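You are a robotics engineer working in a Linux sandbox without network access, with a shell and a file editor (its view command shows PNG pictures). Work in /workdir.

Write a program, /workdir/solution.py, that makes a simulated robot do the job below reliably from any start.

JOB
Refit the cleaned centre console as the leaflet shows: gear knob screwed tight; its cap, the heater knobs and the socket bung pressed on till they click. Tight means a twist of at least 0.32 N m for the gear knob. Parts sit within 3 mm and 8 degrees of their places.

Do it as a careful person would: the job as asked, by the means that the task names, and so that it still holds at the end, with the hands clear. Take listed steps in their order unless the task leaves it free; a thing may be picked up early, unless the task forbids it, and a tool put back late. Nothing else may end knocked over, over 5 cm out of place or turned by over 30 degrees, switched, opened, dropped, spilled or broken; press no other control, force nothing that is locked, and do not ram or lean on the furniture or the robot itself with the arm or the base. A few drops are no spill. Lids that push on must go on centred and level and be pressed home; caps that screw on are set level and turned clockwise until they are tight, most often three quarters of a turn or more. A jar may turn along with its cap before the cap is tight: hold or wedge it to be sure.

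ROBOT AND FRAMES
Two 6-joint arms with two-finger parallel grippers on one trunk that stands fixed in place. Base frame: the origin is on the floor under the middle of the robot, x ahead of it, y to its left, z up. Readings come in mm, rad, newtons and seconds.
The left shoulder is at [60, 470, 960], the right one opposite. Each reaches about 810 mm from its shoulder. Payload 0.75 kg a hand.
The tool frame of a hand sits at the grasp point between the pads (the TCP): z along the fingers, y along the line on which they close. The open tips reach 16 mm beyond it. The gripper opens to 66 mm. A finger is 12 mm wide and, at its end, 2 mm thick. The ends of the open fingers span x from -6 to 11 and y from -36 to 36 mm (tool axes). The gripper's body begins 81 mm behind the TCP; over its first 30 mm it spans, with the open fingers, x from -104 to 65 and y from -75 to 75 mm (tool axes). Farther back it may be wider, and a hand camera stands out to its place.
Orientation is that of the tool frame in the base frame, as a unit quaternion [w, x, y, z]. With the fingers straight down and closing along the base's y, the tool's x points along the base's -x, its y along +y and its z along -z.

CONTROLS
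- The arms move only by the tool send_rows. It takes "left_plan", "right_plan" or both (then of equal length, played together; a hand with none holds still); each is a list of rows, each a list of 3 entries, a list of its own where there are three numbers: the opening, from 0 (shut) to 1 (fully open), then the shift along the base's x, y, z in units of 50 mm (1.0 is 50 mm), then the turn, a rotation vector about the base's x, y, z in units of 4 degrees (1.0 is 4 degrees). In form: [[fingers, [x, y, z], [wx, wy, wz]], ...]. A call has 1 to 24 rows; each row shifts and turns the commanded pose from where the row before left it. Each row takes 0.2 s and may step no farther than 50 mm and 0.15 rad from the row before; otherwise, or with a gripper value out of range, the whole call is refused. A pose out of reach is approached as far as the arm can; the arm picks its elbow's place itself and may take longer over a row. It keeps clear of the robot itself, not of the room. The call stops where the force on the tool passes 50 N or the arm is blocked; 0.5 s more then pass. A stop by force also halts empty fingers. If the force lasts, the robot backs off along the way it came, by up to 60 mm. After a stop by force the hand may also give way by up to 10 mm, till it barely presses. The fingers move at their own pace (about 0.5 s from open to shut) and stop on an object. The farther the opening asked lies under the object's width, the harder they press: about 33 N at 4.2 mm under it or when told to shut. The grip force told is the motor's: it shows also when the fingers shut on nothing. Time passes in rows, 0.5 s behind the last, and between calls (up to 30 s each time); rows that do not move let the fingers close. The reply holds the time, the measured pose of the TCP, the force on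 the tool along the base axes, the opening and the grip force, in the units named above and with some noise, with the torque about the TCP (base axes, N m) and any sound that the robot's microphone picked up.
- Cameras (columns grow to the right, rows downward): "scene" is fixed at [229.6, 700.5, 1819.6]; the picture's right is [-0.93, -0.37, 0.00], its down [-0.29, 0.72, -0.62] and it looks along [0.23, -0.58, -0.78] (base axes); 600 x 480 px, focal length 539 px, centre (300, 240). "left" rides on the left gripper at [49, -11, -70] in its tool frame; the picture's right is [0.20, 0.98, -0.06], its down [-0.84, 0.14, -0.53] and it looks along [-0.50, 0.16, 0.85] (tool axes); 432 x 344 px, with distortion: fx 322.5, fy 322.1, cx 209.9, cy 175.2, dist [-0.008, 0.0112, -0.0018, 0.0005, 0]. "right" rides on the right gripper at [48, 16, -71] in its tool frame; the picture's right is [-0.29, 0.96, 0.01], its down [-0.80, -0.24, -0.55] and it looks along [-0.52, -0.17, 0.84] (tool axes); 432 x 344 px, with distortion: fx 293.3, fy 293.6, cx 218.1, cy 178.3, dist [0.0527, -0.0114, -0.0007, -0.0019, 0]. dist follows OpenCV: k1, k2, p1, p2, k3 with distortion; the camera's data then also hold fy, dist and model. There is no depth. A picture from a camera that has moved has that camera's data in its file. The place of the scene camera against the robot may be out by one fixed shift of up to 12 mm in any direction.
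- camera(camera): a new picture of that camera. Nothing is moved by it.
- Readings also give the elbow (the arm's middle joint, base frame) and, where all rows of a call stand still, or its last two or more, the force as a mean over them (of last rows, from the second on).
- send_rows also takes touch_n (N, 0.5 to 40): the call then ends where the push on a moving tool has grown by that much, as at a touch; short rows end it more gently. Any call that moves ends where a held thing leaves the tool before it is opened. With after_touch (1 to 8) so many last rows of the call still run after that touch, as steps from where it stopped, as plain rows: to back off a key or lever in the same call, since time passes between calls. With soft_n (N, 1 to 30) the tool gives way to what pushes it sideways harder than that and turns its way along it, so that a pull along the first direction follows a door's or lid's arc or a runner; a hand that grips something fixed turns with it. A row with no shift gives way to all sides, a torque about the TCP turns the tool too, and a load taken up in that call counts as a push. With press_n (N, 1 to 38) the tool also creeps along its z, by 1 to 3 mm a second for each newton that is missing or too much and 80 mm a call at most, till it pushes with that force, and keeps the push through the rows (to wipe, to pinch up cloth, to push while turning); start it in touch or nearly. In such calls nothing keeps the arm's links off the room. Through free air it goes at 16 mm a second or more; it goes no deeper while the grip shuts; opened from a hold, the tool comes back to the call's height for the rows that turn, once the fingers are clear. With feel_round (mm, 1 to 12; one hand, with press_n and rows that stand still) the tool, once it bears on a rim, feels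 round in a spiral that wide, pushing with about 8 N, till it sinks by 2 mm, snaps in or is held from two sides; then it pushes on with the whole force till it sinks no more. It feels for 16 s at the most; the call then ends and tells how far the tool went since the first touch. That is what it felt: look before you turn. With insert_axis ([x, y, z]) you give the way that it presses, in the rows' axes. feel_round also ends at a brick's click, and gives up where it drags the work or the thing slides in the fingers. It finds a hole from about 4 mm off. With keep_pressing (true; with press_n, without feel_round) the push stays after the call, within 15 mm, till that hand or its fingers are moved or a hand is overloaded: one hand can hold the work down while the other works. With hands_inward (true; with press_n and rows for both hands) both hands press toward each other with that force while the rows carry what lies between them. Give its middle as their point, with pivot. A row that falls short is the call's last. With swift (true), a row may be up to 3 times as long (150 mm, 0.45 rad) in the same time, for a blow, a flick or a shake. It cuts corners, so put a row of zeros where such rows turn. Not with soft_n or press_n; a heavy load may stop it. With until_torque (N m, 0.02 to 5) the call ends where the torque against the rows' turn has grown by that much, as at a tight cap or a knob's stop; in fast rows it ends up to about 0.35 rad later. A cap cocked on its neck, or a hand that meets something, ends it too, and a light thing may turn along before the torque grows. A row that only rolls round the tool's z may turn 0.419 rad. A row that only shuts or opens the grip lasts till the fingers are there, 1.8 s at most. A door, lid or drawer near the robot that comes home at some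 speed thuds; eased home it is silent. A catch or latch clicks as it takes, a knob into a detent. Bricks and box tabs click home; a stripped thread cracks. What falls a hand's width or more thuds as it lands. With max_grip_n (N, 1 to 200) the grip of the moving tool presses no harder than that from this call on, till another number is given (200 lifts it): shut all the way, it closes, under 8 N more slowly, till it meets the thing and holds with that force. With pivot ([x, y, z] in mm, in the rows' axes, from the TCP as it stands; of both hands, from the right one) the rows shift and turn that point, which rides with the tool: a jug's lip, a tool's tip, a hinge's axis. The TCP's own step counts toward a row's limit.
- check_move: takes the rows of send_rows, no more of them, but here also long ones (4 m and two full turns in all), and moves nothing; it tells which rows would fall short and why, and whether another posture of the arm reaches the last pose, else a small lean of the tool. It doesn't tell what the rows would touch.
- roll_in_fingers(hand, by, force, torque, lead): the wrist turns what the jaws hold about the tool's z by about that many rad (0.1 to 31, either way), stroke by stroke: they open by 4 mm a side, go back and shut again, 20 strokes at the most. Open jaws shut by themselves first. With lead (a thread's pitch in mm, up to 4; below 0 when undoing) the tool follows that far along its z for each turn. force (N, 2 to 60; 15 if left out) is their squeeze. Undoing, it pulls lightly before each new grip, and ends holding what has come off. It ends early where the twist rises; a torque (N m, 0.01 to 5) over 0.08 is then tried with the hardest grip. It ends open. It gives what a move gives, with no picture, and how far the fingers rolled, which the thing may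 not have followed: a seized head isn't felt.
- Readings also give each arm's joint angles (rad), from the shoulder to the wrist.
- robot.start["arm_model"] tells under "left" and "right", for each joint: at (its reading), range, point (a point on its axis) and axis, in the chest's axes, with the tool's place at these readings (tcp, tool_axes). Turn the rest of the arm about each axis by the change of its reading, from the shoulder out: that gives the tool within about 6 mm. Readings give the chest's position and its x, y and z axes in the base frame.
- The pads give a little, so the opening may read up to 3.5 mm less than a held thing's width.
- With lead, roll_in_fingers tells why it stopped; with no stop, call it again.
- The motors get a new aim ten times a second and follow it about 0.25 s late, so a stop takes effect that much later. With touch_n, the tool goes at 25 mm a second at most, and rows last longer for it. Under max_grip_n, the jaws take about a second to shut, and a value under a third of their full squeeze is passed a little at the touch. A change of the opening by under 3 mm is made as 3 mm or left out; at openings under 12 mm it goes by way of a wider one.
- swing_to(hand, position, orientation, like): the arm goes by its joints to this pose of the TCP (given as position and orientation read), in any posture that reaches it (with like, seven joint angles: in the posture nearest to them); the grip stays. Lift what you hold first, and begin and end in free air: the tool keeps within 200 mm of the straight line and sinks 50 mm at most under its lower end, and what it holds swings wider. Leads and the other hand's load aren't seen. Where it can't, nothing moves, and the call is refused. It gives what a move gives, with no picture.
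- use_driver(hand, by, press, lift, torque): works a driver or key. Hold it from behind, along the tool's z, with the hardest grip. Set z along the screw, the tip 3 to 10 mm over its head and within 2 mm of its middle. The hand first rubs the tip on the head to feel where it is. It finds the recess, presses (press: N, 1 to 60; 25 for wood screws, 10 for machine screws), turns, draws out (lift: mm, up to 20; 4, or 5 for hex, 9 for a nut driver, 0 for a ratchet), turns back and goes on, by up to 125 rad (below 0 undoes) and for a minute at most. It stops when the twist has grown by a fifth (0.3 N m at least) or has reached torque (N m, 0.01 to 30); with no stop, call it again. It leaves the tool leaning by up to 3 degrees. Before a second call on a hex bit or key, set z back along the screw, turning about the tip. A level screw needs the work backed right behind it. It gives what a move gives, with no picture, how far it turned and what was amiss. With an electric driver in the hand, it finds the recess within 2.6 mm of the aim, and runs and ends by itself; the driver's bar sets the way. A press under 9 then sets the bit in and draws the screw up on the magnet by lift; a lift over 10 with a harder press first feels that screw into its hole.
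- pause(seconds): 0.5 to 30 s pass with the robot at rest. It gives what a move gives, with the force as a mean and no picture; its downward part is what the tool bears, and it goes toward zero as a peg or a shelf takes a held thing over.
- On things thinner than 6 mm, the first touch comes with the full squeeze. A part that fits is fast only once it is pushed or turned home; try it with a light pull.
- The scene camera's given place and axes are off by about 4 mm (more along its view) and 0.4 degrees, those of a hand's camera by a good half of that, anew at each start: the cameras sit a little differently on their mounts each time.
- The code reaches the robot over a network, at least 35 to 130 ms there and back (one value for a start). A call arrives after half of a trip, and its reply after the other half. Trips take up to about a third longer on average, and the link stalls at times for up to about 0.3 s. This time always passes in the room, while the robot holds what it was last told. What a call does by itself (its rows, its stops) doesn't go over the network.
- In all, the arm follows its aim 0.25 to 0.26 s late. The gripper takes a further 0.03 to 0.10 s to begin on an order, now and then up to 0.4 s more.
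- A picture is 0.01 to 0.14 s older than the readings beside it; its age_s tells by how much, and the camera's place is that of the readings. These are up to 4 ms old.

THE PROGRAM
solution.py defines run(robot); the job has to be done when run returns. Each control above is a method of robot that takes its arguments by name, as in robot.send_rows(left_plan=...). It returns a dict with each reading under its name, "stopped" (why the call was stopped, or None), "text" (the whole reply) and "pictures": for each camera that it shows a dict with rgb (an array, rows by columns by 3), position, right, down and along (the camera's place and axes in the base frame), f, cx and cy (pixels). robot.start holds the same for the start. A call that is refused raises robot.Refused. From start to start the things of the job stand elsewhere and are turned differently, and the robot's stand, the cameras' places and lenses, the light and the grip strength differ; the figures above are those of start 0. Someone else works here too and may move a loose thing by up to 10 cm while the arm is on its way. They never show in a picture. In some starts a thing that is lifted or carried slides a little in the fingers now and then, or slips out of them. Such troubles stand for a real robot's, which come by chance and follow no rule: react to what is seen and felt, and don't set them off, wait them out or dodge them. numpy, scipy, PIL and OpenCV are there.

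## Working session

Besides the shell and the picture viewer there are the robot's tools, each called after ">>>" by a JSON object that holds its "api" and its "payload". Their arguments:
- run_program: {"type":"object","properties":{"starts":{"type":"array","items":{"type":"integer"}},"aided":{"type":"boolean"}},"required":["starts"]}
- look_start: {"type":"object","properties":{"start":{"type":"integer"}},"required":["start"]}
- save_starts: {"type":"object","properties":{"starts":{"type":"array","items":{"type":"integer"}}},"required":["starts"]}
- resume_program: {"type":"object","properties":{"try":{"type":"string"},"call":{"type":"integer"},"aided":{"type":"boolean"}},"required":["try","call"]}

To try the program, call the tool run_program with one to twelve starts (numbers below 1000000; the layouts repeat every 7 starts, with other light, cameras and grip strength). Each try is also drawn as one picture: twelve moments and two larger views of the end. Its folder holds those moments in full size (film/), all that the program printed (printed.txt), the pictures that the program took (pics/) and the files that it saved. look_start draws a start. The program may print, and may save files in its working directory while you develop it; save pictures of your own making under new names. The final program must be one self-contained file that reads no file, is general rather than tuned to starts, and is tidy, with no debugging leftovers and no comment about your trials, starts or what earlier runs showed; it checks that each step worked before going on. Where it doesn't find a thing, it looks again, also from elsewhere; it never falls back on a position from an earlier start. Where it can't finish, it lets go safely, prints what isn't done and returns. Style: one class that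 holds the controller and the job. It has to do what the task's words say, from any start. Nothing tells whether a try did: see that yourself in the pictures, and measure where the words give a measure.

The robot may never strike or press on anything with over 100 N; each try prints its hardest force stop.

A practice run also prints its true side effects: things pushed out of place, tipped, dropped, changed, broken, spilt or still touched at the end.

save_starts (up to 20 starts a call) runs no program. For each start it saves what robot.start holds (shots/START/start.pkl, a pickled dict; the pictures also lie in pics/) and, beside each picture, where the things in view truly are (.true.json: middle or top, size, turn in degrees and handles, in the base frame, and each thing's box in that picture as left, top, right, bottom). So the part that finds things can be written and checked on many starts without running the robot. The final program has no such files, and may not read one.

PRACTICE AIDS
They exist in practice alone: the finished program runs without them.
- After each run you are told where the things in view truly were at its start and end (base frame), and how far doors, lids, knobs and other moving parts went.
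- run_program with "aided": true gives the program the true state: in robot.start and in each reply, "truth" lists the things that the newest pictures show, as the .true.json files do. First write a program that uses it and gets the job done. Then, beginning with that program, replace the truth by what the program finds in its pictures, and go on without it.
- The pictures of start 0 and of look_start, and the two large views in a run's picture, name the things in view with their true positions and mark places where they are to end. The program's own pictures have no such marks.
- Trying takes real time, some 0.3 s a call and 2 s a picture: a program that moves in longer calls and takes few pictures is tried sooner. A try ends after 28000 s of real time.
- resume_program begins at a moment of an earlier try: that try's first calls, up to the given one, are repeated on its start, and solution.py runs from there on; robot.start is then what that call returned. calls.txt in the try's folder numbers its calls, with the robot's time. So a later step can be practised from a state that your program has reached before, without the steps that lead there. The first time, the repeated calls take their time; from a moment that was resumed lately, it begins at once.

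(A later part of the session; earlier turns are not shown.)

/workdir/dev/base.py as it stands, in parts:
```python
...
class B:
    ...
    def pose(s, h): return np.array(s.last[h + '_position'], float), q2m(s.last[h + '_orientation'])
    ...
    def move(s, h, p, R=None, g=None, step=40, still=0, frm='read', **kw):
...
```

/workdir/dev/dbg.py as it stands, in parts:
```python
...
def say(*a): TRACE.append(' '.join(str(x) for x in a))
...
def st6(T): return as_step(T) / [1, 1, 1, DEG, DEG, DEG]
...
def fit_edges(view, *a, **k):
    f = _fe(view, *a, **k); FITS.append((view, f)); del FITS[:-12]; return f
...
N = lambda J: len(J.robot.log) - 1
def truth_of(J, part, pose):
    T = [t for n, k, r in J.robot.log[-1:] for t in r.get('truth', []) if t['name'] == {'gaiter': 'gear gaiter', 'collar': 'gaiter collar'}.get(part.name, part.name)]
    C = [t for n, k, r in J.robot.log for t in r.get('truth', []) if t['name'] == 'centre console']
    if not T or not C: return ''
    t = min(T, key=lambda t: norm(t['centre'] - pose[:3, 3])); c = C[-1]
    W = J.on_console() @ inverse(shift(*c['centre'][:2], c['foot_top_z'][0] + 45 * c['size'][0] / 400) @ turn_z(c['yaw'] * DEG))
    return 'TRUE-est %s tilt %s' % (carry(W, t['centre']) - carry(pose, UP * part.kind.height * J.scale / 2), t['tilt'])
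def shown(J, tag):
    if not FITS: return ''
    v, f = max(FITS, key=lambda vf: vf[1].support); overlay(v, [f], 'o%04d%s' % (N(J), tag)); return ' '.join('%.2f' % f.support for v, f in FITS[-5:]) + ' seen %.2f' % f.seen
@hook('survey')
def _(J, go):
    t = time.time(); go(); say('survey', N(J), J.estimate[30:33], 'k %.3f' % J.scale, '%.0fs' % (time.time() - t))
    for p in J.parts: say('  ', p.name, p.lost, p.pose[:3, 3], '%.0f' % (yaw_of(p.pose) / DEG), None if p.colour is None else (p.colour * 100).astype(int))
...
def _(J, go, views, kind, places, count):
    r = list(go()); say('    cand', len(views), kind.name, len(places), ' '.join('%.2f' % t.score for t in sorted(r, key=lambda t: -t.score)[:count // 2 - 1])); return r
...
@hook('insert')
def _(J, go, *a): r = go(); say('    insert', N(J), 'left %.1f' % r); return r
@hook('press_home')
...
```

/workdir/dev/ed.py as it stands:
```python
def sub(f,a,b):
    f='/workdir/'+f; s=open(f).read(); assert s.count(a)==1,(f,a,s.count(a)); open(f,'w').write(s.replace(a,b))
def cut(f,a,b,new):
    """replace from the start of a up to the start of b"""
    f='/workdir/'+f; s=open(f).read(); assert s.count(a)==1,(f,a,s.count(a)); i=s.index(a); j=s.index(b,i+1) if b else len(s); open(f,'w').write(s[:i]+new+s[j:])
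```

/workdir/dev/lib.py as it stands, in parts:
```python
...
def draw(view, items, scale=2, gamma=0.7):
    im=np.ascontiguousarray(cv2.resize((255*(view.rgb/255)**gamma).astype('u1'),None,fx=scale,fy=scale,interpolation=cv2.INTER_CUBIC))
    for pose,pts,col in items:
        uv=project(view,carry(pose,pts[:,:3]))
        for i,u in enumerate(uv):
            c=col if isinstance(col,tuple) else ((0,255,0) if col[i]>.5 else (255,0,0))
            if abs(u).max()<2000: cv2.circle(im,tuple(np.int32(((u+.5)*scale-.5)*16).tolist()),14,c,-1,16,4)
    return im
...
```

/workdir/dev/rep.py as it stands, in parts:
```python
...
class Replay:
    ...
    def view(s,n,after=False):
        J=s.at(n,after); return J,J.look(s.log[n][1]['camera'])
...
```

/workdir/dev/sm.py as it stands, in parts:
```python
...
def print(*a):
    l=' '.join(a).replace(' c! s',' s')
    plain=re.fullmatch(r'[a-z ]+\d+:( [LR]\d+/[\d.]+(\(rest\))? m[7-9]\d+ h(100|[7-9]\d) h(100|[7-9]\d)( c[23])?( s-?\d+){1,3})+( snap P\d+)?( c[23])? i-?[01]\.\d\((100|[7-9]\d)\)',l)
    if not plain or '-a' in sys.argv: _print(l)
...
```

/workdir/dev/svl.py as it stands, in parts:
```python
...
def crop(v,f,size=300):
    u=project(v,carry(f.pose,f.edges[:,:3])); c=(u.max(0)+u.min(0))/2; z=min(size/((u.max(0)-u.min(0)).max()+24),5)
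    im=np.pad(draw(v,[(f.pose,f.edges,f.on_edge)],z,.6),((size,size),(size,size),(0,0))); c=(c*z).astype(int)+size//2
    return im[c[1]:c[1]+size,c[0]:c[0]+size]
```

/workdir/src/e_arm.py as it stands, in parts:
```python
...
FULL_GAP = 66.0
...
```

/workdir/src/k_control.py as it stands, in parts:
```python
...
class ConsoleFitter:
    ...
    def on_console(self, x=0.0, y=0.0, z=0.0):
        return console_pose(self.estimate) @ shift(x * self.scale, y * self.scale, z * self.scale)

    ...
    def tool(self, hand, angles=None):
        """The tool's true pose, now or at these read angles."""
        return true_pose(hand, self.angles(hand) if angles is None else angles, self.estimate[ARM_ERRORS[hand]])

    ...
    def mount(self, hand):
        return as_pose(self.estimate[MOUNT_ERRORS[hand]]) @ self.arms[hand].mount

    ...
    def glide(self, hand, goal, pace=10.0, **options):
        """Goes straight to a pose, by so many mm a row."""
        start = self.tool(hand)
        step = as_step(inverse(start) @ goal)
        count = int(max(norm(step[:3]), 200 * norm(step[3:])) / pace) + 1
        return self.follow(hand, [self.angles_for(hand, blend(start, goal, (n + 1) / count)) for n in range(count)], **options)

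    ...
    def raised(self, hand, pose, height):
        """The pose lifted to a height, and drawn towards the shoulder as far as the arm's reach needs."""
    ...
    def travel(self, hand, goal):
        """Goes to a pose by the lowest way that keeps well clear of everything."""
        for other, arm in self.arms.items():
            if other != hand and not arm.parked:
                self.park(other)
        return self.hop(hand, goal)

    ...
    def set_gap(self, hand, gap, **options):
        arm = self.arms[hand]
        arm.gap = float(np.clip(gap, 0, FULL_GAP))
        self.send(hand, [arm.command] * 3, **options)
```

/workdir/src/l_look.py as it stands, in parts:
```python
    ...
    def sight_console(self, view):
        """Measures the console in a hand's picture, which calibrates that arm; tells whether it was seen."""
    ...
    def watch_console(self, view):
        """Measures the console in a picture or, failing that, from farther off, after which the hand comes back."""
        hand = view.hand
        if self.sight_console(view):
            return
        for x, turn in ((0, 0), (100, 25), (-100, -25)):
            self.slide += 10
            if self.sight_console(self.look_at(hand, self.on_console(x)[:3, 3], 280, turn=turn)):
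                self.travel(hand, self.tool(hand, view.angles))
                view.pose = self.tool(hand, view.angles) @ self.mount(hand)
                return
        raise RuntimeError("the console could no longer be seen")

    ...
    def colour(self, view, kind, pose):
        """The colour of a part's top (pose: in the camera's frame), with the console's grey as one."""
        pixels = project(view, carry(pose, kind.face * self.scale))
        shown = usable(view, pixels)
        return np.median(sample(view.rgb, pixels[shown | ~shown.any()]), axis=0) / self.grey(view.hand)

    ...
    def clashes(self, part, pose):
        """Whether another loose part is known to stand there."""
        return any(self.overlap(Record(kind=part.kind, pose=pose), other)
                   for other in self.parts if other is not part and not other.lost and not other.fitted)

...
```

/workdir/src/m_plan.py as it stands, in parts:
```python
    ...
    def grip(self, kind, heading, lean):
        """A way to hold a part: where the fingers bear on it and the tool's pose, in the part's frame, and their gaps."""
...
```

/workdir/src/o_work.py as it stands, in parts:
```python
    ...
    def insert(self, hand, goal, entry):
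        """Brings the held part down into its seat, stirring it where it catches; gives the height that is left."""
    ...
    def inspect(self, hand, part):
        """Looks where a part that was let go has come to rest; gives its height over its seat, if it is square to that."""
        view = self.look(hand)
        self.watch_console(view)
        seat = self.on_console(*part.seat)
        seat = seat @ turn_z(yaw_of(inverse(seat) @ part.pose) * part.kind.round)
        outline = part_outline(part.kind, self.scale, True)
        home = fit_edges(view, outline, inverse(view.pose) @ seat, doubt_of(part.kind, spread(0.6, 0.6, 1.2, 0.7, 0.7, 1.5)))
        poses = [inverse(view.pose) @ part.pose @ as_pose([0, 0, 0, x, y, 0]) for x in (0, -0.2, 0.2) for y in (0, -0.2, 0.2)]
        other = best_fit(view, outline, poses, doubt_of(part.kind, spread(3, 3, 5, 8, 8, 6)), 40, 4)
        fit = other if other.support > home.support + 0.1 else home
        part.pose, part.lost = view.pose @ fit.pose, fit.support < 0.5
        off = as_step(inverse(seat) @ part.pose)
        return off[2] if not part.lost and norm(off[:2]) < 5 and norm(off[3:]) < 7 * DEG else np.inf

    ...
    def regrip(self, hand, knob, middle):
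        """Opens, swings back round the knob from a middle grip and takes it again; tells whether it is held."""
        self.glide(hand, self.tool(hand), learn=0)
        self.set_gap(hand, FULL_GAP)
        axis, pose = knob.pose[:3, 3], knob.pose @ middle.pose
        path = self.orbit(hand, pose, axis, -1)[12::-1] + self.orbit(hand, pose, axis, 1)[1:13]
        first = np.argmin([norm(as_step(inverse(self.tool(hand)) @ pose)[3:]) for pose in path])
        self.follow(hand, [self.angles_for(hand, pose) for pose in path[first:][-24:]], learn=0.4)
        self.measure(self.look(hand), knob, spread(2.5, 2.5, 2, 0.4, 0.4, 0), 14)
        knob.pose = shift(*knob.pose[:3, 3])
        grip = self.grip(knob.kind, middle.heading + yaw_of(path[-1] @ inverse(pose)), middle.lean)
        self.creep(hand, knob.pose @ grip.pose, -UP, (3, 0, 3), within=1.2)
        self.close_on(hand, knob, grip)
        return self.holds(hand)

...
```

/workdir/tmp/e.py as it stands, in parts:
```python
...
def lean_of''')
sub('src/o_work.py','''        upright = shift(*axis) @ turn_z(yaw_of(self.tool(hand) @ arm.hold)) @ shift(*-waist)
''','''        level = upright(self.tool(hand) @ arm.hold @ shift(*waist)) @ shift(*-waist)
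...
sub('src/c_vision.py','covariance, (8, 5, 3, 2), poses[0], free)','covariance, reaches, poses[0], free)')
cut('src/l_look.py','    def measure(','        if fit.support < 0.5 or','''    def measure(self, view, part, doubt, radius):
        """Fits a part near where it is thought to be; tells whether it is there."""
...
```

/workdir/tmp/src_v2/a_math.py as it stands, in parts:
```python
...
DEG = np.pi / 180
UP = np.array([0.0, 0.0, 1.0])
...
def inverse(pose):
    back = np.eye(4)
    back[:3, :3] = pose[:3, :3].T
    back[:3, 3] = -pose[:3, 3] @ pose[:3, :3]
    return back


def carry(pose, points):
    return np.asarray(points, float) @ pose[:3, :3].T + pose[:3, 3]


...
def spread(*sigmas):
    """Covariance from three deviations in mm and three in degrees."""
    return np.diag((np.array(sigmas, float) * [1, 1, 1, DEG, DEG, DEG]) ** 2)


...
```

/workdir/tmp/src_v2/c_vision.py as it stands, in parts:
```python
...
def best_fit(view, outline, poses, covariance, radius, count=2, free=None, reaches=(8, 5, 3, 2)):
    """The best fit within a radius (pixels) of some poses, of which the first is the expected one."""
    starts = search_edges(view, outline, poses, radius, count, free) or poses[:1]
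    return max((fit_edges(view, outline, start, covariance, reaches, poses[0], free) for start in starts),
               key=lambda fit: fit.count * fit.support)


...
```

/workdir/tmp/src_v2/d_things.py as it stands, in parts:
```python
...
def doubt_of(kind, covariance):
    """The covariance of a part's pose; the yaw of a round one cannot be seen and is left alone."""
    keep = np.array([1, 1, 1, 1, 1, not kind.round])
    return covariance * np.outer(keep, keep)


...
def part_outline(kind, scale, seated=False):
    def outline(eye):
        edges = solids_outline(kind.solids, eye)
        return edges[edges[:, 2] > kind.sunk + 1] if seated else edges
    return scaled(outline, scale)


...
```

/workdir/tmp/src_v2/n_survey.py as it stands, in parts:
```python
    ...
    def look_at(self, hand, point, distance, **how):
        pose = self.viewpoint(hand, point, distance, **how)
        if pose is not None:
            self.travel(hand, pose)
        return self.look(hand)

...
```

```bash
cd /workdir; python dev/sm.py $(cd runs; ls -d 026_*) | cut -c1-260; for s in 2 4 5 13 14 15; do echo == $s; sed -n '/PART gear knob/,$p' runs/026_start$s/trace.txt | grep "turn\|inspect\|route" | sed -n '1,3p;$!{h;d};' | cut -c1-150;  sed -n '/PART gear knob/,$p' runs/026_start$s/trace.txt | grep "turn\|inspect" | tail -3| cut -c1-180; done
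```

```text
== 026_start13
 c24 c8 c10 survey 93 [531.7 -31.5 771.8] k 0.931 197s
green switch 93: L16/1.9 m62 h99 h90 s11 s0 c3 i-0.3(95)
blue switch 125: L8/2.1 m62 h97 h95 s12 s1 i-0.1(95)
yellow switch 182: L0/0.3(rest) m75 h99 h99 s1 R28/2.6 m21!222 SEARCH222 R24/2.8 m70 h98 h92 s-0 i0.9(98)
white switch 259: L0/0.6(rest) m70 h96 h98 s1 R16/1.7 m64 h98 h80 s11 s-0 i1.5(100)
socket bung 400: L12/1.2 m93 h91 h88 s4 s1 snap P13 c5 i-0.4(97)
heater knob 447: L8/1.1 m95 h94 h95 s2 snap P24 c4 i0.2(96)
cup liner 523: R24/3.2 m87 h85 h79 s31 P38 i0.7(88)
cup liner 577: R4/1.8 m91 h87 h67 s31 s28 P40 i0.0(91)
gear knob 734: R28/1.7 m91 h87 h78 s-1 screw764 . m!770. m!786. m!800. m!811. m!822. m!833. m!847. m!858. m!869. m!883. m!894. m!905. m!916. m!929. m!940. m!951. m!962. m!975. m!987. m!999. m!1010 i1.4(81)
== 026_start14
 c20 c2 survey 87 [548.  -68.3 789.4] k 1.078 188s
white switch 181: L0/0.2(rest) m93 h99 h99 c! creep!202 s1 R24/2.1 m97 h92 h87 s14 s0 i0.6(100)
green switch 261: L0/0.3(rest) m79 h96 h92 s0 R16/1.4 m79 h99 h74~3 s14 s2 P40 c3 i0.2(96)
orange switch 347: L4/0.3(rest) m74 h99 h99~4 s1 R4/1.1 m74 h99 h95 s12 s-0 i0.2(100)
socket bung 415: L40/3.2(rest) m90 h86 h87 s0 L8/0.9 m90 h92 h89 s5 snap P31 c6 i-0.1(95)
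collar 744: L40/4.8 m19!748 SEARCH748 L40/4.9 m92 h81 h81 s0 i0.9(77)
gear knob 788: R32/1.9 m90 h86 h82 s0 screw814 . m!821. m!839. m!851. m!865. m!877. m!889. m!901. m!916. m!928. m!940. m!952. m!964. m!978. m!990. m!1002. m!1017 c! c4 iinf(43)@1025 SEARCH1025
== 026_start15
 c12 c4 c14 survey 79 [ 508.2 -118.9  774.4] k 0.983 187s
yellow switch 79: L28/3.2 m59 L24/4.7 m41!85 SEARCH85 L28/4.2 m69 h94 h88 s13 s0 i0.4(97)
blue switch 116: R16/1.8 m67 h100 h87 s0 i0.8(95)
red switch 150: L16/2.9 m69 h99 h94 c3 s-0 i0.5(91)
white switch 183: L0/0.5(rest) m71 h97 h97~4 s0 R8/1.2 m65 h91~2 h83 s2 P40 i0.5(100)
green switch 263: R12/2.3 m59 h98 h90 s0 i0.5(95)
socket bung 331: L8/1.0 m88 h83 h86 s9 s4 snap P28 c4 i-0.3(96)
coin holder 522: R4/1.0 m86 h87 h84 c! creep!544 s-0 i-0.4(94)
gear knob 643: R40/3.6 m88 h71 h79 s-1 screw668 . m!675. m!688. m!701. m!714. m!727. m!740. m!753. m!766 i1.9(56)
== 026_start2
 c25 c3 c7 survey 81 [580.5 -64.2 787.9] k 1.057 180s
green switch 175: L0/0.3(rest) m64 h95 h98 c! creep!197 s-1 R32/3.1 m83 h94 h88 c2 s12 s0 i0.5(96)
yellow switch 245: L0/0.3(rest) m68 h98 h99 s-0 R20/2.0 m62 h95 h92 s0 i1.0(99)
heater knob 406: L24/2.8 m90 h64 h87 s2 snap P22 i0.8(94)
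gaiter 616: R36/2.7 m25!618 SEARCH618 R36/2.7 m71 h69 h71 s25 s5 P34 c2 i3.6(77)@685/t5 P31 i3.2(77)@711/t5 P34 i3.4(79)@738/t5 R36/2.6 m78/t5 h60/t4 h69 s64 s25 s6 s-0 i0.3(79)
gear knob 819: R40/3.0 m78 h67 h77 s-1 screw844 .... m!889. m!899.. m!922. m!932. m!945. m!955. m!965. m!975. m!987. m!997. m!1007 iinf(42)@1012 SEARCH1012
== 026_start3
 c17 c2 c17 survey 88 [ 522.7 -181.3  778.4] k 0.946 185s
green switch 88: L0/0.3(rest) m72 h98 h97 s-1 R28/2.7 m60 h98 h92 c2 s0 i0.6(97)
blue switch 161: L0/0.3(rest) m63 h98 h96 c! c2 s-0 R20/2.0 m93 h98 h96 s11 s0 i0.7(92)
red switch 235: L4/0.4(rest) m72 h99 h97 c! c2 s0 R12/1.5 m71 h98 h95 s-0 i0.5(96)
white switch 312: L4/0.3(rest) m84 h97 h97 s-0 R4/1.2 m59 h97 h90 s11 s1 i0.7(100)
orange switch 459: L8/0.4(rest) m74 h100 h96 c! creep!487 s-0 R4/1.1 m78 h99 h91 s0 i0.2(98)
heater knob 593: L40/7.2 m77 h77 h78 s12 h79 creep!636 s10 s2 snap P15 i1.3(91)
cup liner 690: R0/1.3 m94 h91 h81 s32 s29 P44 i0.1(93)
cup liner 747: R0/1.3 m85 h87 h82 s23 s19 s13 s6 s1 i0.0(95)
collar 863: L40/5.6(rest) m87 h75 h87~3 s-0 R8/2.2 m96 h88 h90 s1 i1.0(74)
gear knob 940: R8/0.3 m91 h79 h78 s-1 screw962 .................... i-0.1(84)
== 026_start4
 c18 c3 c2 c5 survey 76 [524.9  -9.8 786.4] k 0.969 186s
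green switch 76: L20/3.9 m63 h99 h99 s0 i0.7(93)
blue switch 105: L12/1.9 m63 h95 h99 s12 s1 i0.5(94)
yellow switch 169: L0/0.2(rest) m69 h98 h99 s-0 R28/2.5 m25!208 SEARCH208 R28/4.0 m71 h99 h90 s12 s0 i-0.0(97)
white switch 245: L0/0.2(rest) m95 h99 h99 c! creep!268 s0 R24/2.2 m97 h94 h84 s1 i0.1(100)
socket bung 355: L50/5.3(rest) m80 h66~5 h66 s-0 L8/1.0 m86 h83 h91 s10 s6 snap P23 i0.2(95)
cup liner 490: R8/2.0 m80 h82 h76 s32 P36 i-0.1(87)
cup liner 546: R0/1.3 m86 h84 h69 s27 s25 P41 i0.0(94)
coin holder 601: R4/1.0 m80 h85~3 h85 c! creep!625 s2 P44 i2.8(87)@652 P34 i-0.5(86)
collar 735: L24/3.2 m90 h97 h90 s-0 i0.3(69)
gear knob 769: R36/2.3 m86 h74 h74 s-1 screw797 .. m!818. m!828. m!838. m!850. m!861. m!871. m!881 c3 iinf(38)@886 SEARCH886
== 026_start5
 c18 c9 c5 survey 85 [497.8 -25.  792.9] k 0.970 175s
green switch 85: L12/2.3 m69 h94 h84 s1 iinf(91)@118 L16/1.9 m64 h57~6 h63~6/t6 c2 s16 s3 P34 c3 i0.2(94)
blue switch 165: L8/1.4 m28!167 SEARCH167 L8/1.4 m69 h98 h88 s12 s0 i0.2(83)
yellow switch 230: L0/0.3(rest) m69 h99 h99 s2 R20/2.0 m72 h91 h89 s12 s0 i0.9(99)
socket bung 461: L16/1.4 m81 h85~2 h85 s12 s3 s2 snap P20 i0.6(90)
cup liner 568: R4/1.7 m94 h91 h79 s29 P42 i-0.3(96)
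cup liner 626: R0/1.3 m94 h94 h76 s28 s26 <673 9 (right): F 51 N (the readings are from after the sto None> P0 i0.1(94)
coin holder 677: R0/1.0 m64 h87~3 h90 c! c2 s5 P33 iinf(81)@730/t10 R0/1.2 m82/t10 h88~3/t10 h88 c! creep!753 s-0 c2 i-0.3(88)
collar 815: L20/3.0 m94 h96 h84 s23 s-0 i0.7(65)
gear knob 855: R28/1.4 m90 h89 h90 s-2 screw877 . m!884. m!900. m!912. m!926. m!938. m!950. m!962 c3 iinf(44)@967 SEARCH967
== 2
  route 819 right lean 40 cost 3.0 entry 4.4 [584.1 -24.3 860.8] 0.1s
    turn 846 -30 [-0.7  0.2 67.8] [ -9. -11.   4.] [15, 18] 45.1
    turn 859 -70 [-0.8 -0.1 69.9] [ -8. -11.   4.] [16, 14, 14, 14, 14] 45.3
    turn 993 -70 [-0.6 -0.5 86.2] [-6. -7.  6.] [15, 14, 14, 7, 19] 45.1
    turn 1003 -70 [-0.3 -0.1 89.8] [-10. -12.   6.] [14, 14, 6, 14, 21] 42.0
    inspect 1012 inf [-0.1  0.1  1.4] lean 0 0.29 0.37 0.38 0.42 0.35 seen 1.00 TRUE-est [ 0.1 -0.1  4.4] tilt 0
== 4
  route 769 right lean 36 cost 2.3 entry 4.1 [536.   23.9 853.3] 0.1s
    turn 799 -25 [-0.2  0.6 67.4] [ -8. -13.   4.] [11, 12] 40.8
    turn 814 -76 [-0.7  4.7 65.6] [ -6. -13.   5.] [13, 5, 8, 13, 16] 38.4
    turn 867 -70 [ 0.3  1.6 86.5] [ -6. -12.   5.] [9, 8, 11, 12, 13] 40.8
    turn 877 -70 [ 0.3  2.3 90.3] [ -6. -12.   6.] [13, 9, 8, 13, 16] 39.1
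    inspect 886 inf [ 3.   3.2 16.9] lean 12 0.24 0.38 0.29 0.24 0.33 seen 1.00 TRUE-est [-1.5 -1.3 -8.7] tilt 0
== 5
  route 855 right lean 28 cost 1.4 entry 4.1 [502.1   7.4 858.2] 0.1s
    turn 880 -35 [-0.1 -0.  66.4] [ -9. -13.   3.] [15, 14, 10] 40.8
    turn 896 -102 [ 1.7  6.9 67.7] [ -9. -19.   7.] [12, 13, 15, 11, 13, 15, 16] 38.9
    turn 946 -105 [ 0.5 -0.5 81.1] [ -9. -15.   5.] [18, 14, 8, 11, 13, 11, 13] 41.0
    turn 958 -105 [ 0.3 -0.8 86.1] [-10. -16.   5.] [14, 12, 7, 9, 11, 14, 16] 39.2
    inspect 967 inf [-0.   0.1  0.2] lean 0 0.36 0.35 0.39 0.32 0.44 seen 1.00 TRUE-est [-0.3 -0.   4.4] tilt 0
== 13
  route 734 right lean 28 cost 1.7 entry 3.9 [534.   -3.4 836.2] 0.1s
    turn 766 -25 [-0.4  0.3 67.5] [-11. -14.   4.] [17, 15] 39.6
    turn 782 -91 [ 1.6  4.1 72.5] [ -9. -17.   6.] [14, 14, 9, 17, 17, 17] 38.0
    turn 995 -100 [-5.1 -6.6 83.5] [-10. -15.   7.] [19, 12, 9, 11, 12, 15, 14] 39.0
    turn 1006 -90 [-4.4 -5.3 85.4] [ -8. -14.   5.] [13, 17, 7, 10, 13, 18] 36.0
    inspect 1015 1.4 [-0.3  0.2  1.4] lean 0 0.81 0.30 0.24 0.22 0.30 seen 1.00 TRUE-est [ 0.  -0.1  1. ] tilt 0
== 14
  route 788 right lean 32 cost 1.9 entry 4.5 [547.  -32.5 863.4] 0.1s
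    turn 817 -35 [ 0.1 -0.7 68.8] [ -8. -11.   1.] [16, 18, 19] 45.6
    turn 835 -101 [ 0.8  1.9 74.3] [ -8. -13.   5.] [18, 16, 13, 10, 13, 21, 19] 45.9
    turn 998 -95 [-0.4 -1.  87.5] [-11. -15.   5.] [14, 15, 11, 11, 14, 12, 18] 41.4
    turn 1013 -94 [-0.3 -1.5 88.2] [ -7. -12.   5.] [15, 14, 11, 12, 14, 15, 24] 42.9
    inspect 1025 inf [-0.7  7.9 50.9] lean 2 0.29 0.42 0.43 0.41 0.23 seen 0.93 TRUE-est [ -7.9  -1.4 -45.8] tilt 0
== 15
  route 643 right lean 40 cost 3.6 entry 4.1 [504.7 -84.7 841.6] 1.3s
    turn 670 -25 [ 0.6 -0.2 67.4] [ -9. -13.   5.] [19, 15] 41.6
    turn 684 -118 [-6.9 -8.1 72.7] [-10.  -5.   1.] [13, 12, 14, 9, 13, 12, 16, 13] 41.9
    turn 749 -119 [ -1.7 -29.2  86.4] [-12.  -9.   5.] [10, 12, 11, 11, 15, 16, 12, 16] 42.1
    turn 762 -119 [ -1.8 -32.6  88.6] [-12. -10.   6.] [13, 12, 10, 12, 10, 13, 15, 13] 39.4
    inspect 776 1.9 [-0.9  0.3  1.9] lean 1 0.57 0.45 0.35 0.46 0.32 seen 1.00 TRUE-est [-0.9 -1.2  4.1] tilt 0
```

```bash
cd /workdir; grep "measure 770\|measure 786" runs/026_start13/trace.txt; grep "measure 675" runs/026_start15/trace.txt; cat > tmp/a.py <<'E'
import sys; sys.path.insert(0,'dev')
from svl import *
np.set_printoptions(precision=2)
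ims=[]
for f,n in (('026_start13',770),('026_start15',675),('026_start14',821),('026_start5',884)):
    R=Replay(f); J,v=R.view(n); p=J.parts[-2]
    fit=best_fit(v,part_outline(p.kind,J.scale),[inverse(v.pose)@p.pose],doubt_of(p.kind,spread(2.5,2.5,2,.4,.4,0)),14,3)
    print(fit.support,fit.seen,J.clashes(p,v.pose@fit.pose),J.colour(v,p.kind,fit.pose),S.st6(inverse(p.pose)@v.pose@fit.pose))
    ims.append(draw(v,[(fit.pose,fit.edges,fit.on_edge)],1.3,.7))
cv2.imwrite('tmp/m.png',np.vstack([np.hstack(ims[:2]),np.hstack(ims[2:])])[...,::-1])
E
python tmp/a.py
```

```text
    measure 770 False [0. 0. 0. 0. 0. 0.] 0.37 0.33 0.29 seen 1.00 TRUE-est [-0.1 -1.7 -3.8] tilt 0
    measure 786 False [0. 0. 0. 0. 0. 0.] 0.27 0.28 0.26 seen 1.00 TRUE-est [-2.9  0.6 -8.3] tilt 0
    measure 675 False [0. 0. 0. 0. 0. 0.] 0.46 0.45 0.46 seen 1.00 TRUE-est [-1.5  1.9 -2.4] tilt 0
0.36739344010444186 1.0 False [0.52 0.48 0.46] [-0.27 -0.18 -3.72 -0.   -0.02  0.  ]
0.4621871650617995 1.0 False [0.22 0.19 0.18] [-1.02  0.51 -0.32  0.01 -0.06  0.  ]
0.4000892255050478 0.9084917753627906 False [0.26 0.25 0.24] [-0.32 -1.29 -3.63  0.03 -0.03  0.  ]
0.40808085019132945 0.9730085326238836 False [0.43 0.31 0.31] [ 1.19 -2.37 -0.1   0.05  0.03 -0.  ]
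```

View /workdir/tmp/m.png

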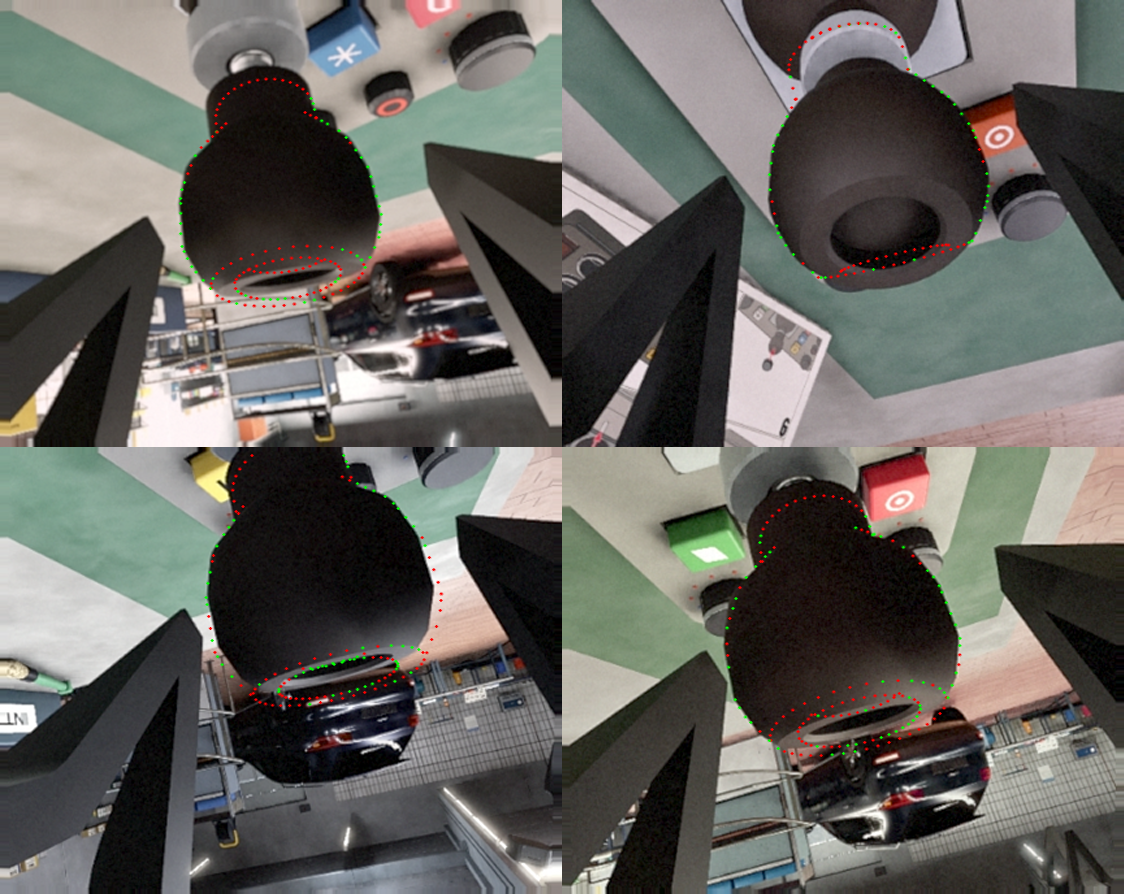

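```bash
cd /workdir; python - <<'E'
import sys; sys.path.insert(0,'dev')
from ed import *
sub('src/o_work.py','''        self.set_gap(hand, FULL_GAP)
        axis, pose''','''        self.set_gap(hand, FULL_GAP)
        self.arms[hand].part = None
        axis, pose''')
sub('src/o_work.py','''            self.watch_console(view)
            left =''','''            if move.entry:
                self.watch_console(view)
            left =''')
sub('dev/dbg.py',"' '.join('%.2f' % f.support for v, f in FITS[-5:])","' '.join('%.2f' % f.support for v, f in FITS[-6:])")
E
sed -n '/PART green switch/,/PART blue/p' runs/026_start5/trace.txt | cut -c1-200;  sed -n '/PART heater knob 593/,/PART cup/p' runs/026_start3/trace.txt | cut -c1-200; sed -n '/PART coin holder/,/PART gaiter/p' runs/026_start5/trace.txt | cut -c1-200|head -16;  sed -n '/PART gaiter/,/PART collar/p' runs/026_start2/trace.txt | cut -c1-200|head -20
```

```text
PART green switch 85 clock 201.7
  route 85 left lean 12 cost 2.3 entry 13.6 [540.8  82.8 779.3] 0.3s
    measure 87 True [ 0.8  0.1 -0.2  0.  -0.  -1.9] 0.60 0.50 0.69 0.51 0.58 seen 1.00 TRUE-est [2.  0.8 0.5] tilt 0
    creep 95 True 7 -0.3 [-0.5  0.6 -0.1]
    hold 98 True [ 0.8 -0.1  0.6 -0.1 -0.2  0. ] 0.87 0.94 0.75 seen 0.60 gap 20.2/20.3 TRUE-est [ 1.7  0.6 -0.4] tilt 1
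    hold 101 True [ 0.1 -0.2 -0.1 -0.1 -0.1  0.1] 0.77 0.84 0.57 seen 0.60 gap 20.2/20.3 TRUE-est [-0.5  0.3 -1.1] tilt 1
    console 101 True [ 0.2 -0.2 -0.1] sup 0.90 n 102 
    creep 105 True 4 -2.2 [-0.1  0.7  0. ]
    sink 112 7 left 1.1 [ 0.7 -0.9] [-0. -0. 13.]
    insert 112 left 1.1
    console 118 True [-0.3 -0.6  0. ] sup 0.93 n 128 
    inspect 118 inf [2.9 0.1 4.4] lean 8 0.73 0.91 0.91 0.68 0.91 seen 1.00 TRUE-est [ 1.9  2.4 -4. ] tilt 0
  route 118 left lean 16 cost 1.9 entry 13.6 [541.   82.5 778.9] 0.0s
    measure 120 True [ 0.2 -0.8 -0.1 -0.   0.   0.7] 0.57 0.59 0.61 0.64 0.52 seen 1.00 TRUE-est [ 2.6  2.5 -3.8] tilt 0
    creep 127 True 6 0.1 [ 0.5 -0.5  0.2]
    hold 130 True [-1.4 -0.6 -5.9 -0.7  2.9 -0.5] 0.33 0.58 0.52 seen 0.75 gap 20.2/20.4 TRUE-est [4.3 2.2 2.7] tilt 1
    hold 133 True [ 4.8  0.2  3.8  0.2  6.3 -0.6] 0.25 0.63 0.45 seen 0.65 gap 20.2/20.4 TRUE-est [-0.1  2.2 -2.6] tilt 6
    console 133 True [-1.4 -1.9 -0.2] sup 0.89 n 106 SLID
    creep 137 True 4 0.5 [0.  0.6 0. ]
    sink 139 2 left 16.4 [0.2 0.5] [ 3. -4. 12.]
    sink 145 3 left 2.8 [-1.9 -1.4] [-0. -4. 12.]
    insert 146 left 2.6
    press 158 dz -5.4 [ 1. -3. 34.]
    console 165 True [-0.1 -3.1  0.1] sup 0.94 n 138 SLID
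    inspect 165 0.2 [0.1 0.1 0.2] lean 0 0.94 0.85 0.84 0.93 0.83 seen 1.00 TRUE-est [0.3 0.8 0.1] tilt 0
PART blue switch 165 clock 283.7
PART heater knob 593 clock 851.2
  route 593 left lean 40 cost 7.2 entry 10.4 [591.3 -24.7 777.5] 1.7s
    measure 596 True [-2.3 -0.6 -0.   0.   0.  -0. ] 0.77 0.36 0.37 seen 1.00 TRUE-est [-0.6 -1.4 -0.4] tilt 0
    creep 608 True 11 -0.2 [-0.1 -0.1 -0.1]
    hold 611 True [ 0.2  0.1  0.8  0.  -0.1  0. ] 0.70 0.77 0.77 seen 0.66 gap 31.3/31.3 TRUE-est [-1.3 -1.7 -1. ] tilt 0
    hold 615 True [-0.  -0.   0.  -0.  -0.2 -0. ] 0.71 0.78 0.78 seen 0.66 gap 31.3/31.3 TRUE-est [ 0.3 -0.3 -0.8] tilt 1
    console 615 True [ 0.6  0.4 -0. ] sup 0.91 n 158 
    creep 621 True 6 -1.1 [-0.6  0.5  0. ]
    sink 625 4 left 11.7 [ 2.8 -1.1] [ 2. -1.  6.]
    insert 629 left 11.9
    hold 631 True [-0.  -0.   0.1  0.  -0.2  0. ] 0.77 0.79 0.79 seen 0.66 gap 31.3/31.3 TRUE-est [-0.3  0.1 -0.7] tilt 0
    console 631 True [ 0.2  0.3 -0.1] sup 0.94 n 172 
    creep 636 False 5 3.6 [ 0.7 -0.7  0. ]
    sink 641 5 left 10.5 [ 2.2 -1.8] [-16.  16.   8.]
    sink 645 3 left 1.5 [ 2.  -0.9] [ 2. -1.  6.]
    insert 645 left 1.5
      ! 649 None snap
    press 649 dz -1.1 [ 11. -10.  15.]
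    console 656 True [-0.  -0.6 -0.2] sup 0.91 n 211 
    inspect 656 1.3 [-0.3  0.5  1.3] lean 0 0.85 0.91 0.91 0.91 0.91 seen 1.00 TRUE-est [-0.9 -0.4 -0.4] tilt 0
PART heater knob 656 clock 923.6
  route 656 left lean 20 cost 2.2 entry 10.4 [496.6 -12.9 778.7] 0.2s
    measure 658 True [-3.4 -0.3  0.5  0.   0.1  0. ] 0.94 0.94 0.94 seen 1.00 TRUE-est [-3.1 -1.2  0.2] tilt 0
    creep 664 True 5 0.9 [-0.  -0.1 -0. ]
    hold 667 True [ 0.2  0.1  1.8  0.1 -1.5 -0. ] 0.77 0.96 0.96 seen 0.65 gap 30.7/31.2 TRUE-est [-2.3 -0.5 -0.9] tilt 0
    hold 670 True [ 0.  0. -0.  0. -0.  0.] 0.85 0.85 0.85 seen 0.65 gap 30.7/31.2 TRUE-est [-1.3  0.  -0.5] tilt 1
    console 670 True [-0.1 -0.3  0. ] sup 0.96 n 144 
    creep 674 True 4 -2.1 [-0.5  0.1  0. ]
    sink 680 6 left 1.4 [ 1.3 -1.9] [-10.  12.   8.]
    insert 680 left 1.4
      ! 683 None snap
    press 683 dz -1.2 [-2.  3. 12.]
    console 690 True [-0.2 -0.2 -0.1] sup 0.90 n 431 
    inspect 690 1.1 [0.6 0.4 1.1] lean 0 0.93 0.96 0.96 0.96 0.96 seen 1.00 TRUE-est [ 0.3 -0.  -0.2] tilt 0
PART cup liner 690 clock 962.1
PART coin holder 677 clock 883.8
  route 677 right lean 0 cost 1.0 entry 15.5 [ 494.8 -191.3  777. ] 0.1s
    measure 679 True [-1.6  1.6 -0.4 -0.   0.  -0.2] 0.64 0.59 0.62 seen 0.82 TRUE-est [3.7 0.4 0.7] tilt 0
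    creep 687 True 7 -0.1 [ 0.2 -0.2 -0. ]
    hold 690 True [-1.3  0.  -2.7 -0.1  0.1 -0.3] 0.62 0.87 0.86 seen 0.68 gap 31.6/32.0 TRUE-est [5.6 0.2 2.9] tilt 0
    hold 693 True [ 0.   0.1 -0.1  0.  -0.2 -0.2] 0.89 0.90 0.77 seen 0.67 gap 31.6/32.0 TRUE-est [3.7 0.2 1.5] tilt 0
    console 693 False [0. 0. 0.] sup 0.90 n 18 
    console 695 True [-1.5  0.1  0. ] sup 0.81 n 174 SLID
    creep 701 True 5 1.0 [0.5 0.1 0. ]
    sink 708 7 left 5.2 [0.6 0.7] [-7. -4. 12.]
    insert 712 left 4.6
    press 723 dz -9.9 [ 5.  4. 33.]
    console 730 True [0.1 1.1 0.1] sup 0.87 n 95 
    inspect 730 inf [-1.   9.2  5.6] lean 8 0.66 0.81 0.66 0.72 0.73 seen 0.93 TRUE-est [0.4 0.5 2.3] tilt 10
  route 730 right lean 0 cost 1.2 entry 15.5 [ 494.9 -191.9  776.9] 0.1s
    measure 732 True [-0.3  1.1 -0.5 -0.   0.  -0.1] 0.82 0.82 0.76 seen 0.63 TRUE-est [-0.7  0.2  2.6] tilt 10
PART gaiter 616 clock 813.1
  route 616 right lean 36 cost 2.7 entry 83.3 [580.6 -25.8 782.6] 0.2s
    measure 618 False [0. 0. 0. 0. 0. 0.] 0.22 0.15 0.22 0.25 0.14 seen 0.63 TRUE-est [-32.7  46.7   0.8] tilt 0
  SEARCH 618 [ 596.2 -408.4  740.1]
    cand 1 gaiter 5086 0.83 0.69
  found 620 [ 563.3 -362.7  741.2] tilt 0
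  route 620 right lean 36 cost 2.7 entry 83.3 [580.6 -25.8 782.6] 0.2s
    measure 622 True [-0.6 -0.8 -0.5 -0.   0.2  0.2] 0.70 0.71 0.62 0.60 0.61 seen 0.66 TRUE-est [1.1 0.7 0.1] tilt 0
    creep 628 True 5 0.3 [-0.1 -0.5 -0.3]
    hold 631 True [ 0.1  0.1  0.3 -0.  -0.1  0. ] 0.69 0.68 0.66 seen 0.54 gap 26.0/26.1 TRUE-est [1.6 1.3 0.1] tilt 0
    hold 634 True [ 0.   0.  -0.   0.1  0.2 -0.1] 0.71 0.70 0.69 seen 0.54 gap 26.0/26.1 TRUE-est [ 1.8  0.7 -1. ] tilt 0
    console 634 False [0. 0. 0.] sup 0.04 n 1 
    console 636 True [-0.1 -0.4 -0. ] sup 0.81 n 186 SLID
    creep 643 True 6 -1.2 [-0.4 -0.3  0. ]
    sink 657 14 left 25.2 [-0.  1.] [-4. -4. 17.]
    sink 663 5 left 4.9 [0.1 0.4] [-8. -6. 16.]
    insert 666 left 4.1
    press 678 dz -2.0 [-0.  1. 34.]
    console 685 True [ 2.1 -1.3  0.1] sup 0.81 n 220 
    inspect 685 3.6 [0.9 3.8 3.6] lean 5 0.40 0.77 0.45 0.42 0.43 seen 0.77 TRUE-est [ 0.1  1.1 -0.2] tilt 5
```

```bash
cd /workdir; python - <<'E'
import sys; sys.path.insert(0,'dev')
from ed import *
sub('src/l_look.py','''        for x, turn in ((0, 0), (100, 25), (-100, -25)):
            self.slide += 10
            if self.sight_console(self.look_at(hand, self.on_console(x)[:3, 3], 280, turn=turn)):
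                self.travel(hand, self.tool(hand, view.angles))
                view.pose = self.tool(hand, view.angles) @ self.mount(hand)
                return
''','''        for x, distance, turn in ((0, 220, 0), (0, 280, 0), (100, 280, 25), (-100, 280, -25)):
            if self.sight_console(self.look_at(hand, self.on_console(x)[:3, 3], distance, turn=turn)):
                start = self.tool(hand, view.angles)
                self.travel(hand, self.raised(hand, start, start[2, 3] + 13))
                self.glide(hand, start)
                view.pose = start @ self.mount(hand)
                return
            self.slide += 10
''')
sub('dev/dbg.py',"def _(J, go, *a): r = go(); say('    insert'","""def _(J, go, h, goal, entry):
    a = J.arms[h]; e = truth_of(J, a.part, J.tool(h) @ a.hold, a.grip.contact) if J.robot.log[-1][0] == 'camera' else ''
    if entry and e: say('    BIAS', a.part.kind.name, h, '%.0f' % (a.grip.lean / DEG), e)
    r = go(); say('    insert'""")
sub('dev/dbg.py',"def truth_of(J, part, pose):","def truth_of(J, part, pose, frame=None):")
sub('dev/dbg.py',"% (carry(W, t['centre']) - carry(pose, UP * part.kind.height * J.scale / 2), t['tilt'])","% ((carry(W, t['centre']) - carry(pose, UP * part.kind.height * J.scale / 2)) @ (np.eye(3) if frame is None else (pose @ frame)[:3, :3]), t['tilt'])")
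E
python dev/build.py dev/dbg.py; cat > tmp/a.py <<'E'
import sys; sys.path.insert(0,'dev')
from svl import *
np.set_printoptions(precision=2)
R=Replay('026_start5'); J,v=R.view(118); J.sight_console(v); part=J.parts[0]
seat=J.on_console(*part.seat); outline=part_outline(part.kind,J.scale,True); cov=spread(0.6, 0.6, 1.2, 0.7, 0.7, 1.5)
e=inverse(v.pose)@seat
fs=[fit_edges(v,outline,e,cov),best_fit(v,outline,[e],cov,10,3),best_fit(v,outline,[e],spread(3,3,5,8,8,6),40,4),best_fit(v,outline,[e],spread(1,1,1.2,1,1,3),10,3)]
for f in fs: print(f.support,f.strain,S.st6(inverse(e)@f.pose))
cv2.imwrite('tmp/m.png',np.hstack([crop(v,f) for f in fs])[...,::-1])
E
python tmp/a.py
```

```text
0.7328564387912617 1.1050913720356021 [ 0.55 -0.04 -0.57  0.02  0.26 -0.07]
0.7437749945758909 1.1236118868134741 [ 0.55 -0.06 -0.59  0.03  0.25 -0.05]
0.8752192414584268 0.6177583408827636 [ 0.25  1.26  0.31 -2.79  1.95  0.65]
0.8817373714224854 1.5517073291345755 [ 0.76  1.    0.75 -0.22  0.34  0.4 ]
```

View /workdir/tmp/m.png

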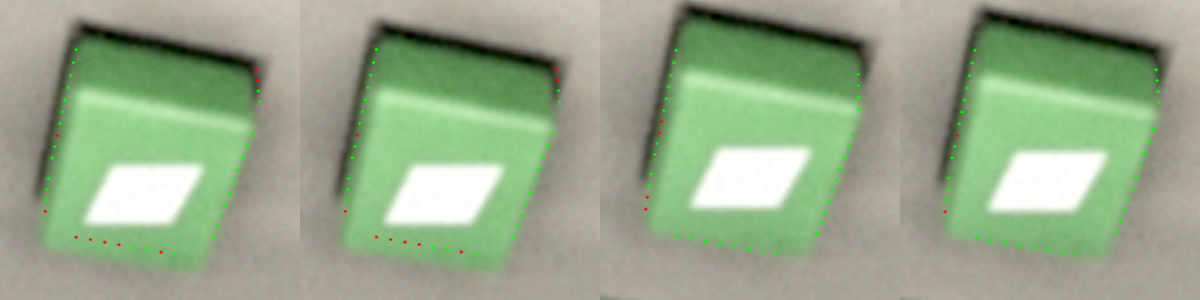

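```bash
cd /workdir; cat tmp/cases.py; du -sh runs tmp; df -h . | tail -1
```

```text
"""keeps every measure / hold / inspect view of tries, with the pose found"""
import sys; sys.path.insert(0,'dev')
from rep import *
for f in sys.argv[1:]:
    R=Replay(f); out=[]; name=None; idx=-1; screw=False
    for l in R.trace:
        w=l.split()
        if w and w[0]=='PART': name=' '.join(w[1:-3]); J0=R.at(int(w[-3])); idx=[i for i,p in enumerate(J0.parts) if p.name==name and not p.fitted][0]; screw=False
        if w and w[0]=='screw': screw=True
        if w and w[0] in('measure','hold','inspect'):
            n=int(w[1]); tag=w[0][0]
            if screw and tag=='m' and n%5: continue
            k=n if tag=='m' else n-1
            if k not in R.states: continue
            rep={a:b for e in R.log[n-4:n+1] for a,b in e[2].items()}
            out.append(dict(run=f,n=n,tag='s' if screw and tag=='m' else tag,name=name,idx=idx,state=R.states[k],rep=rep,hand=R.log[n][1]['camera'],line=l))
    pickle.dump(out,open(f'tmp/cs_{f}.pkl','wb')); print(f,len(out))
6.1G	runs
1.5G	tmp
/dev/vda        252G  9.0G   73G  12% /
```

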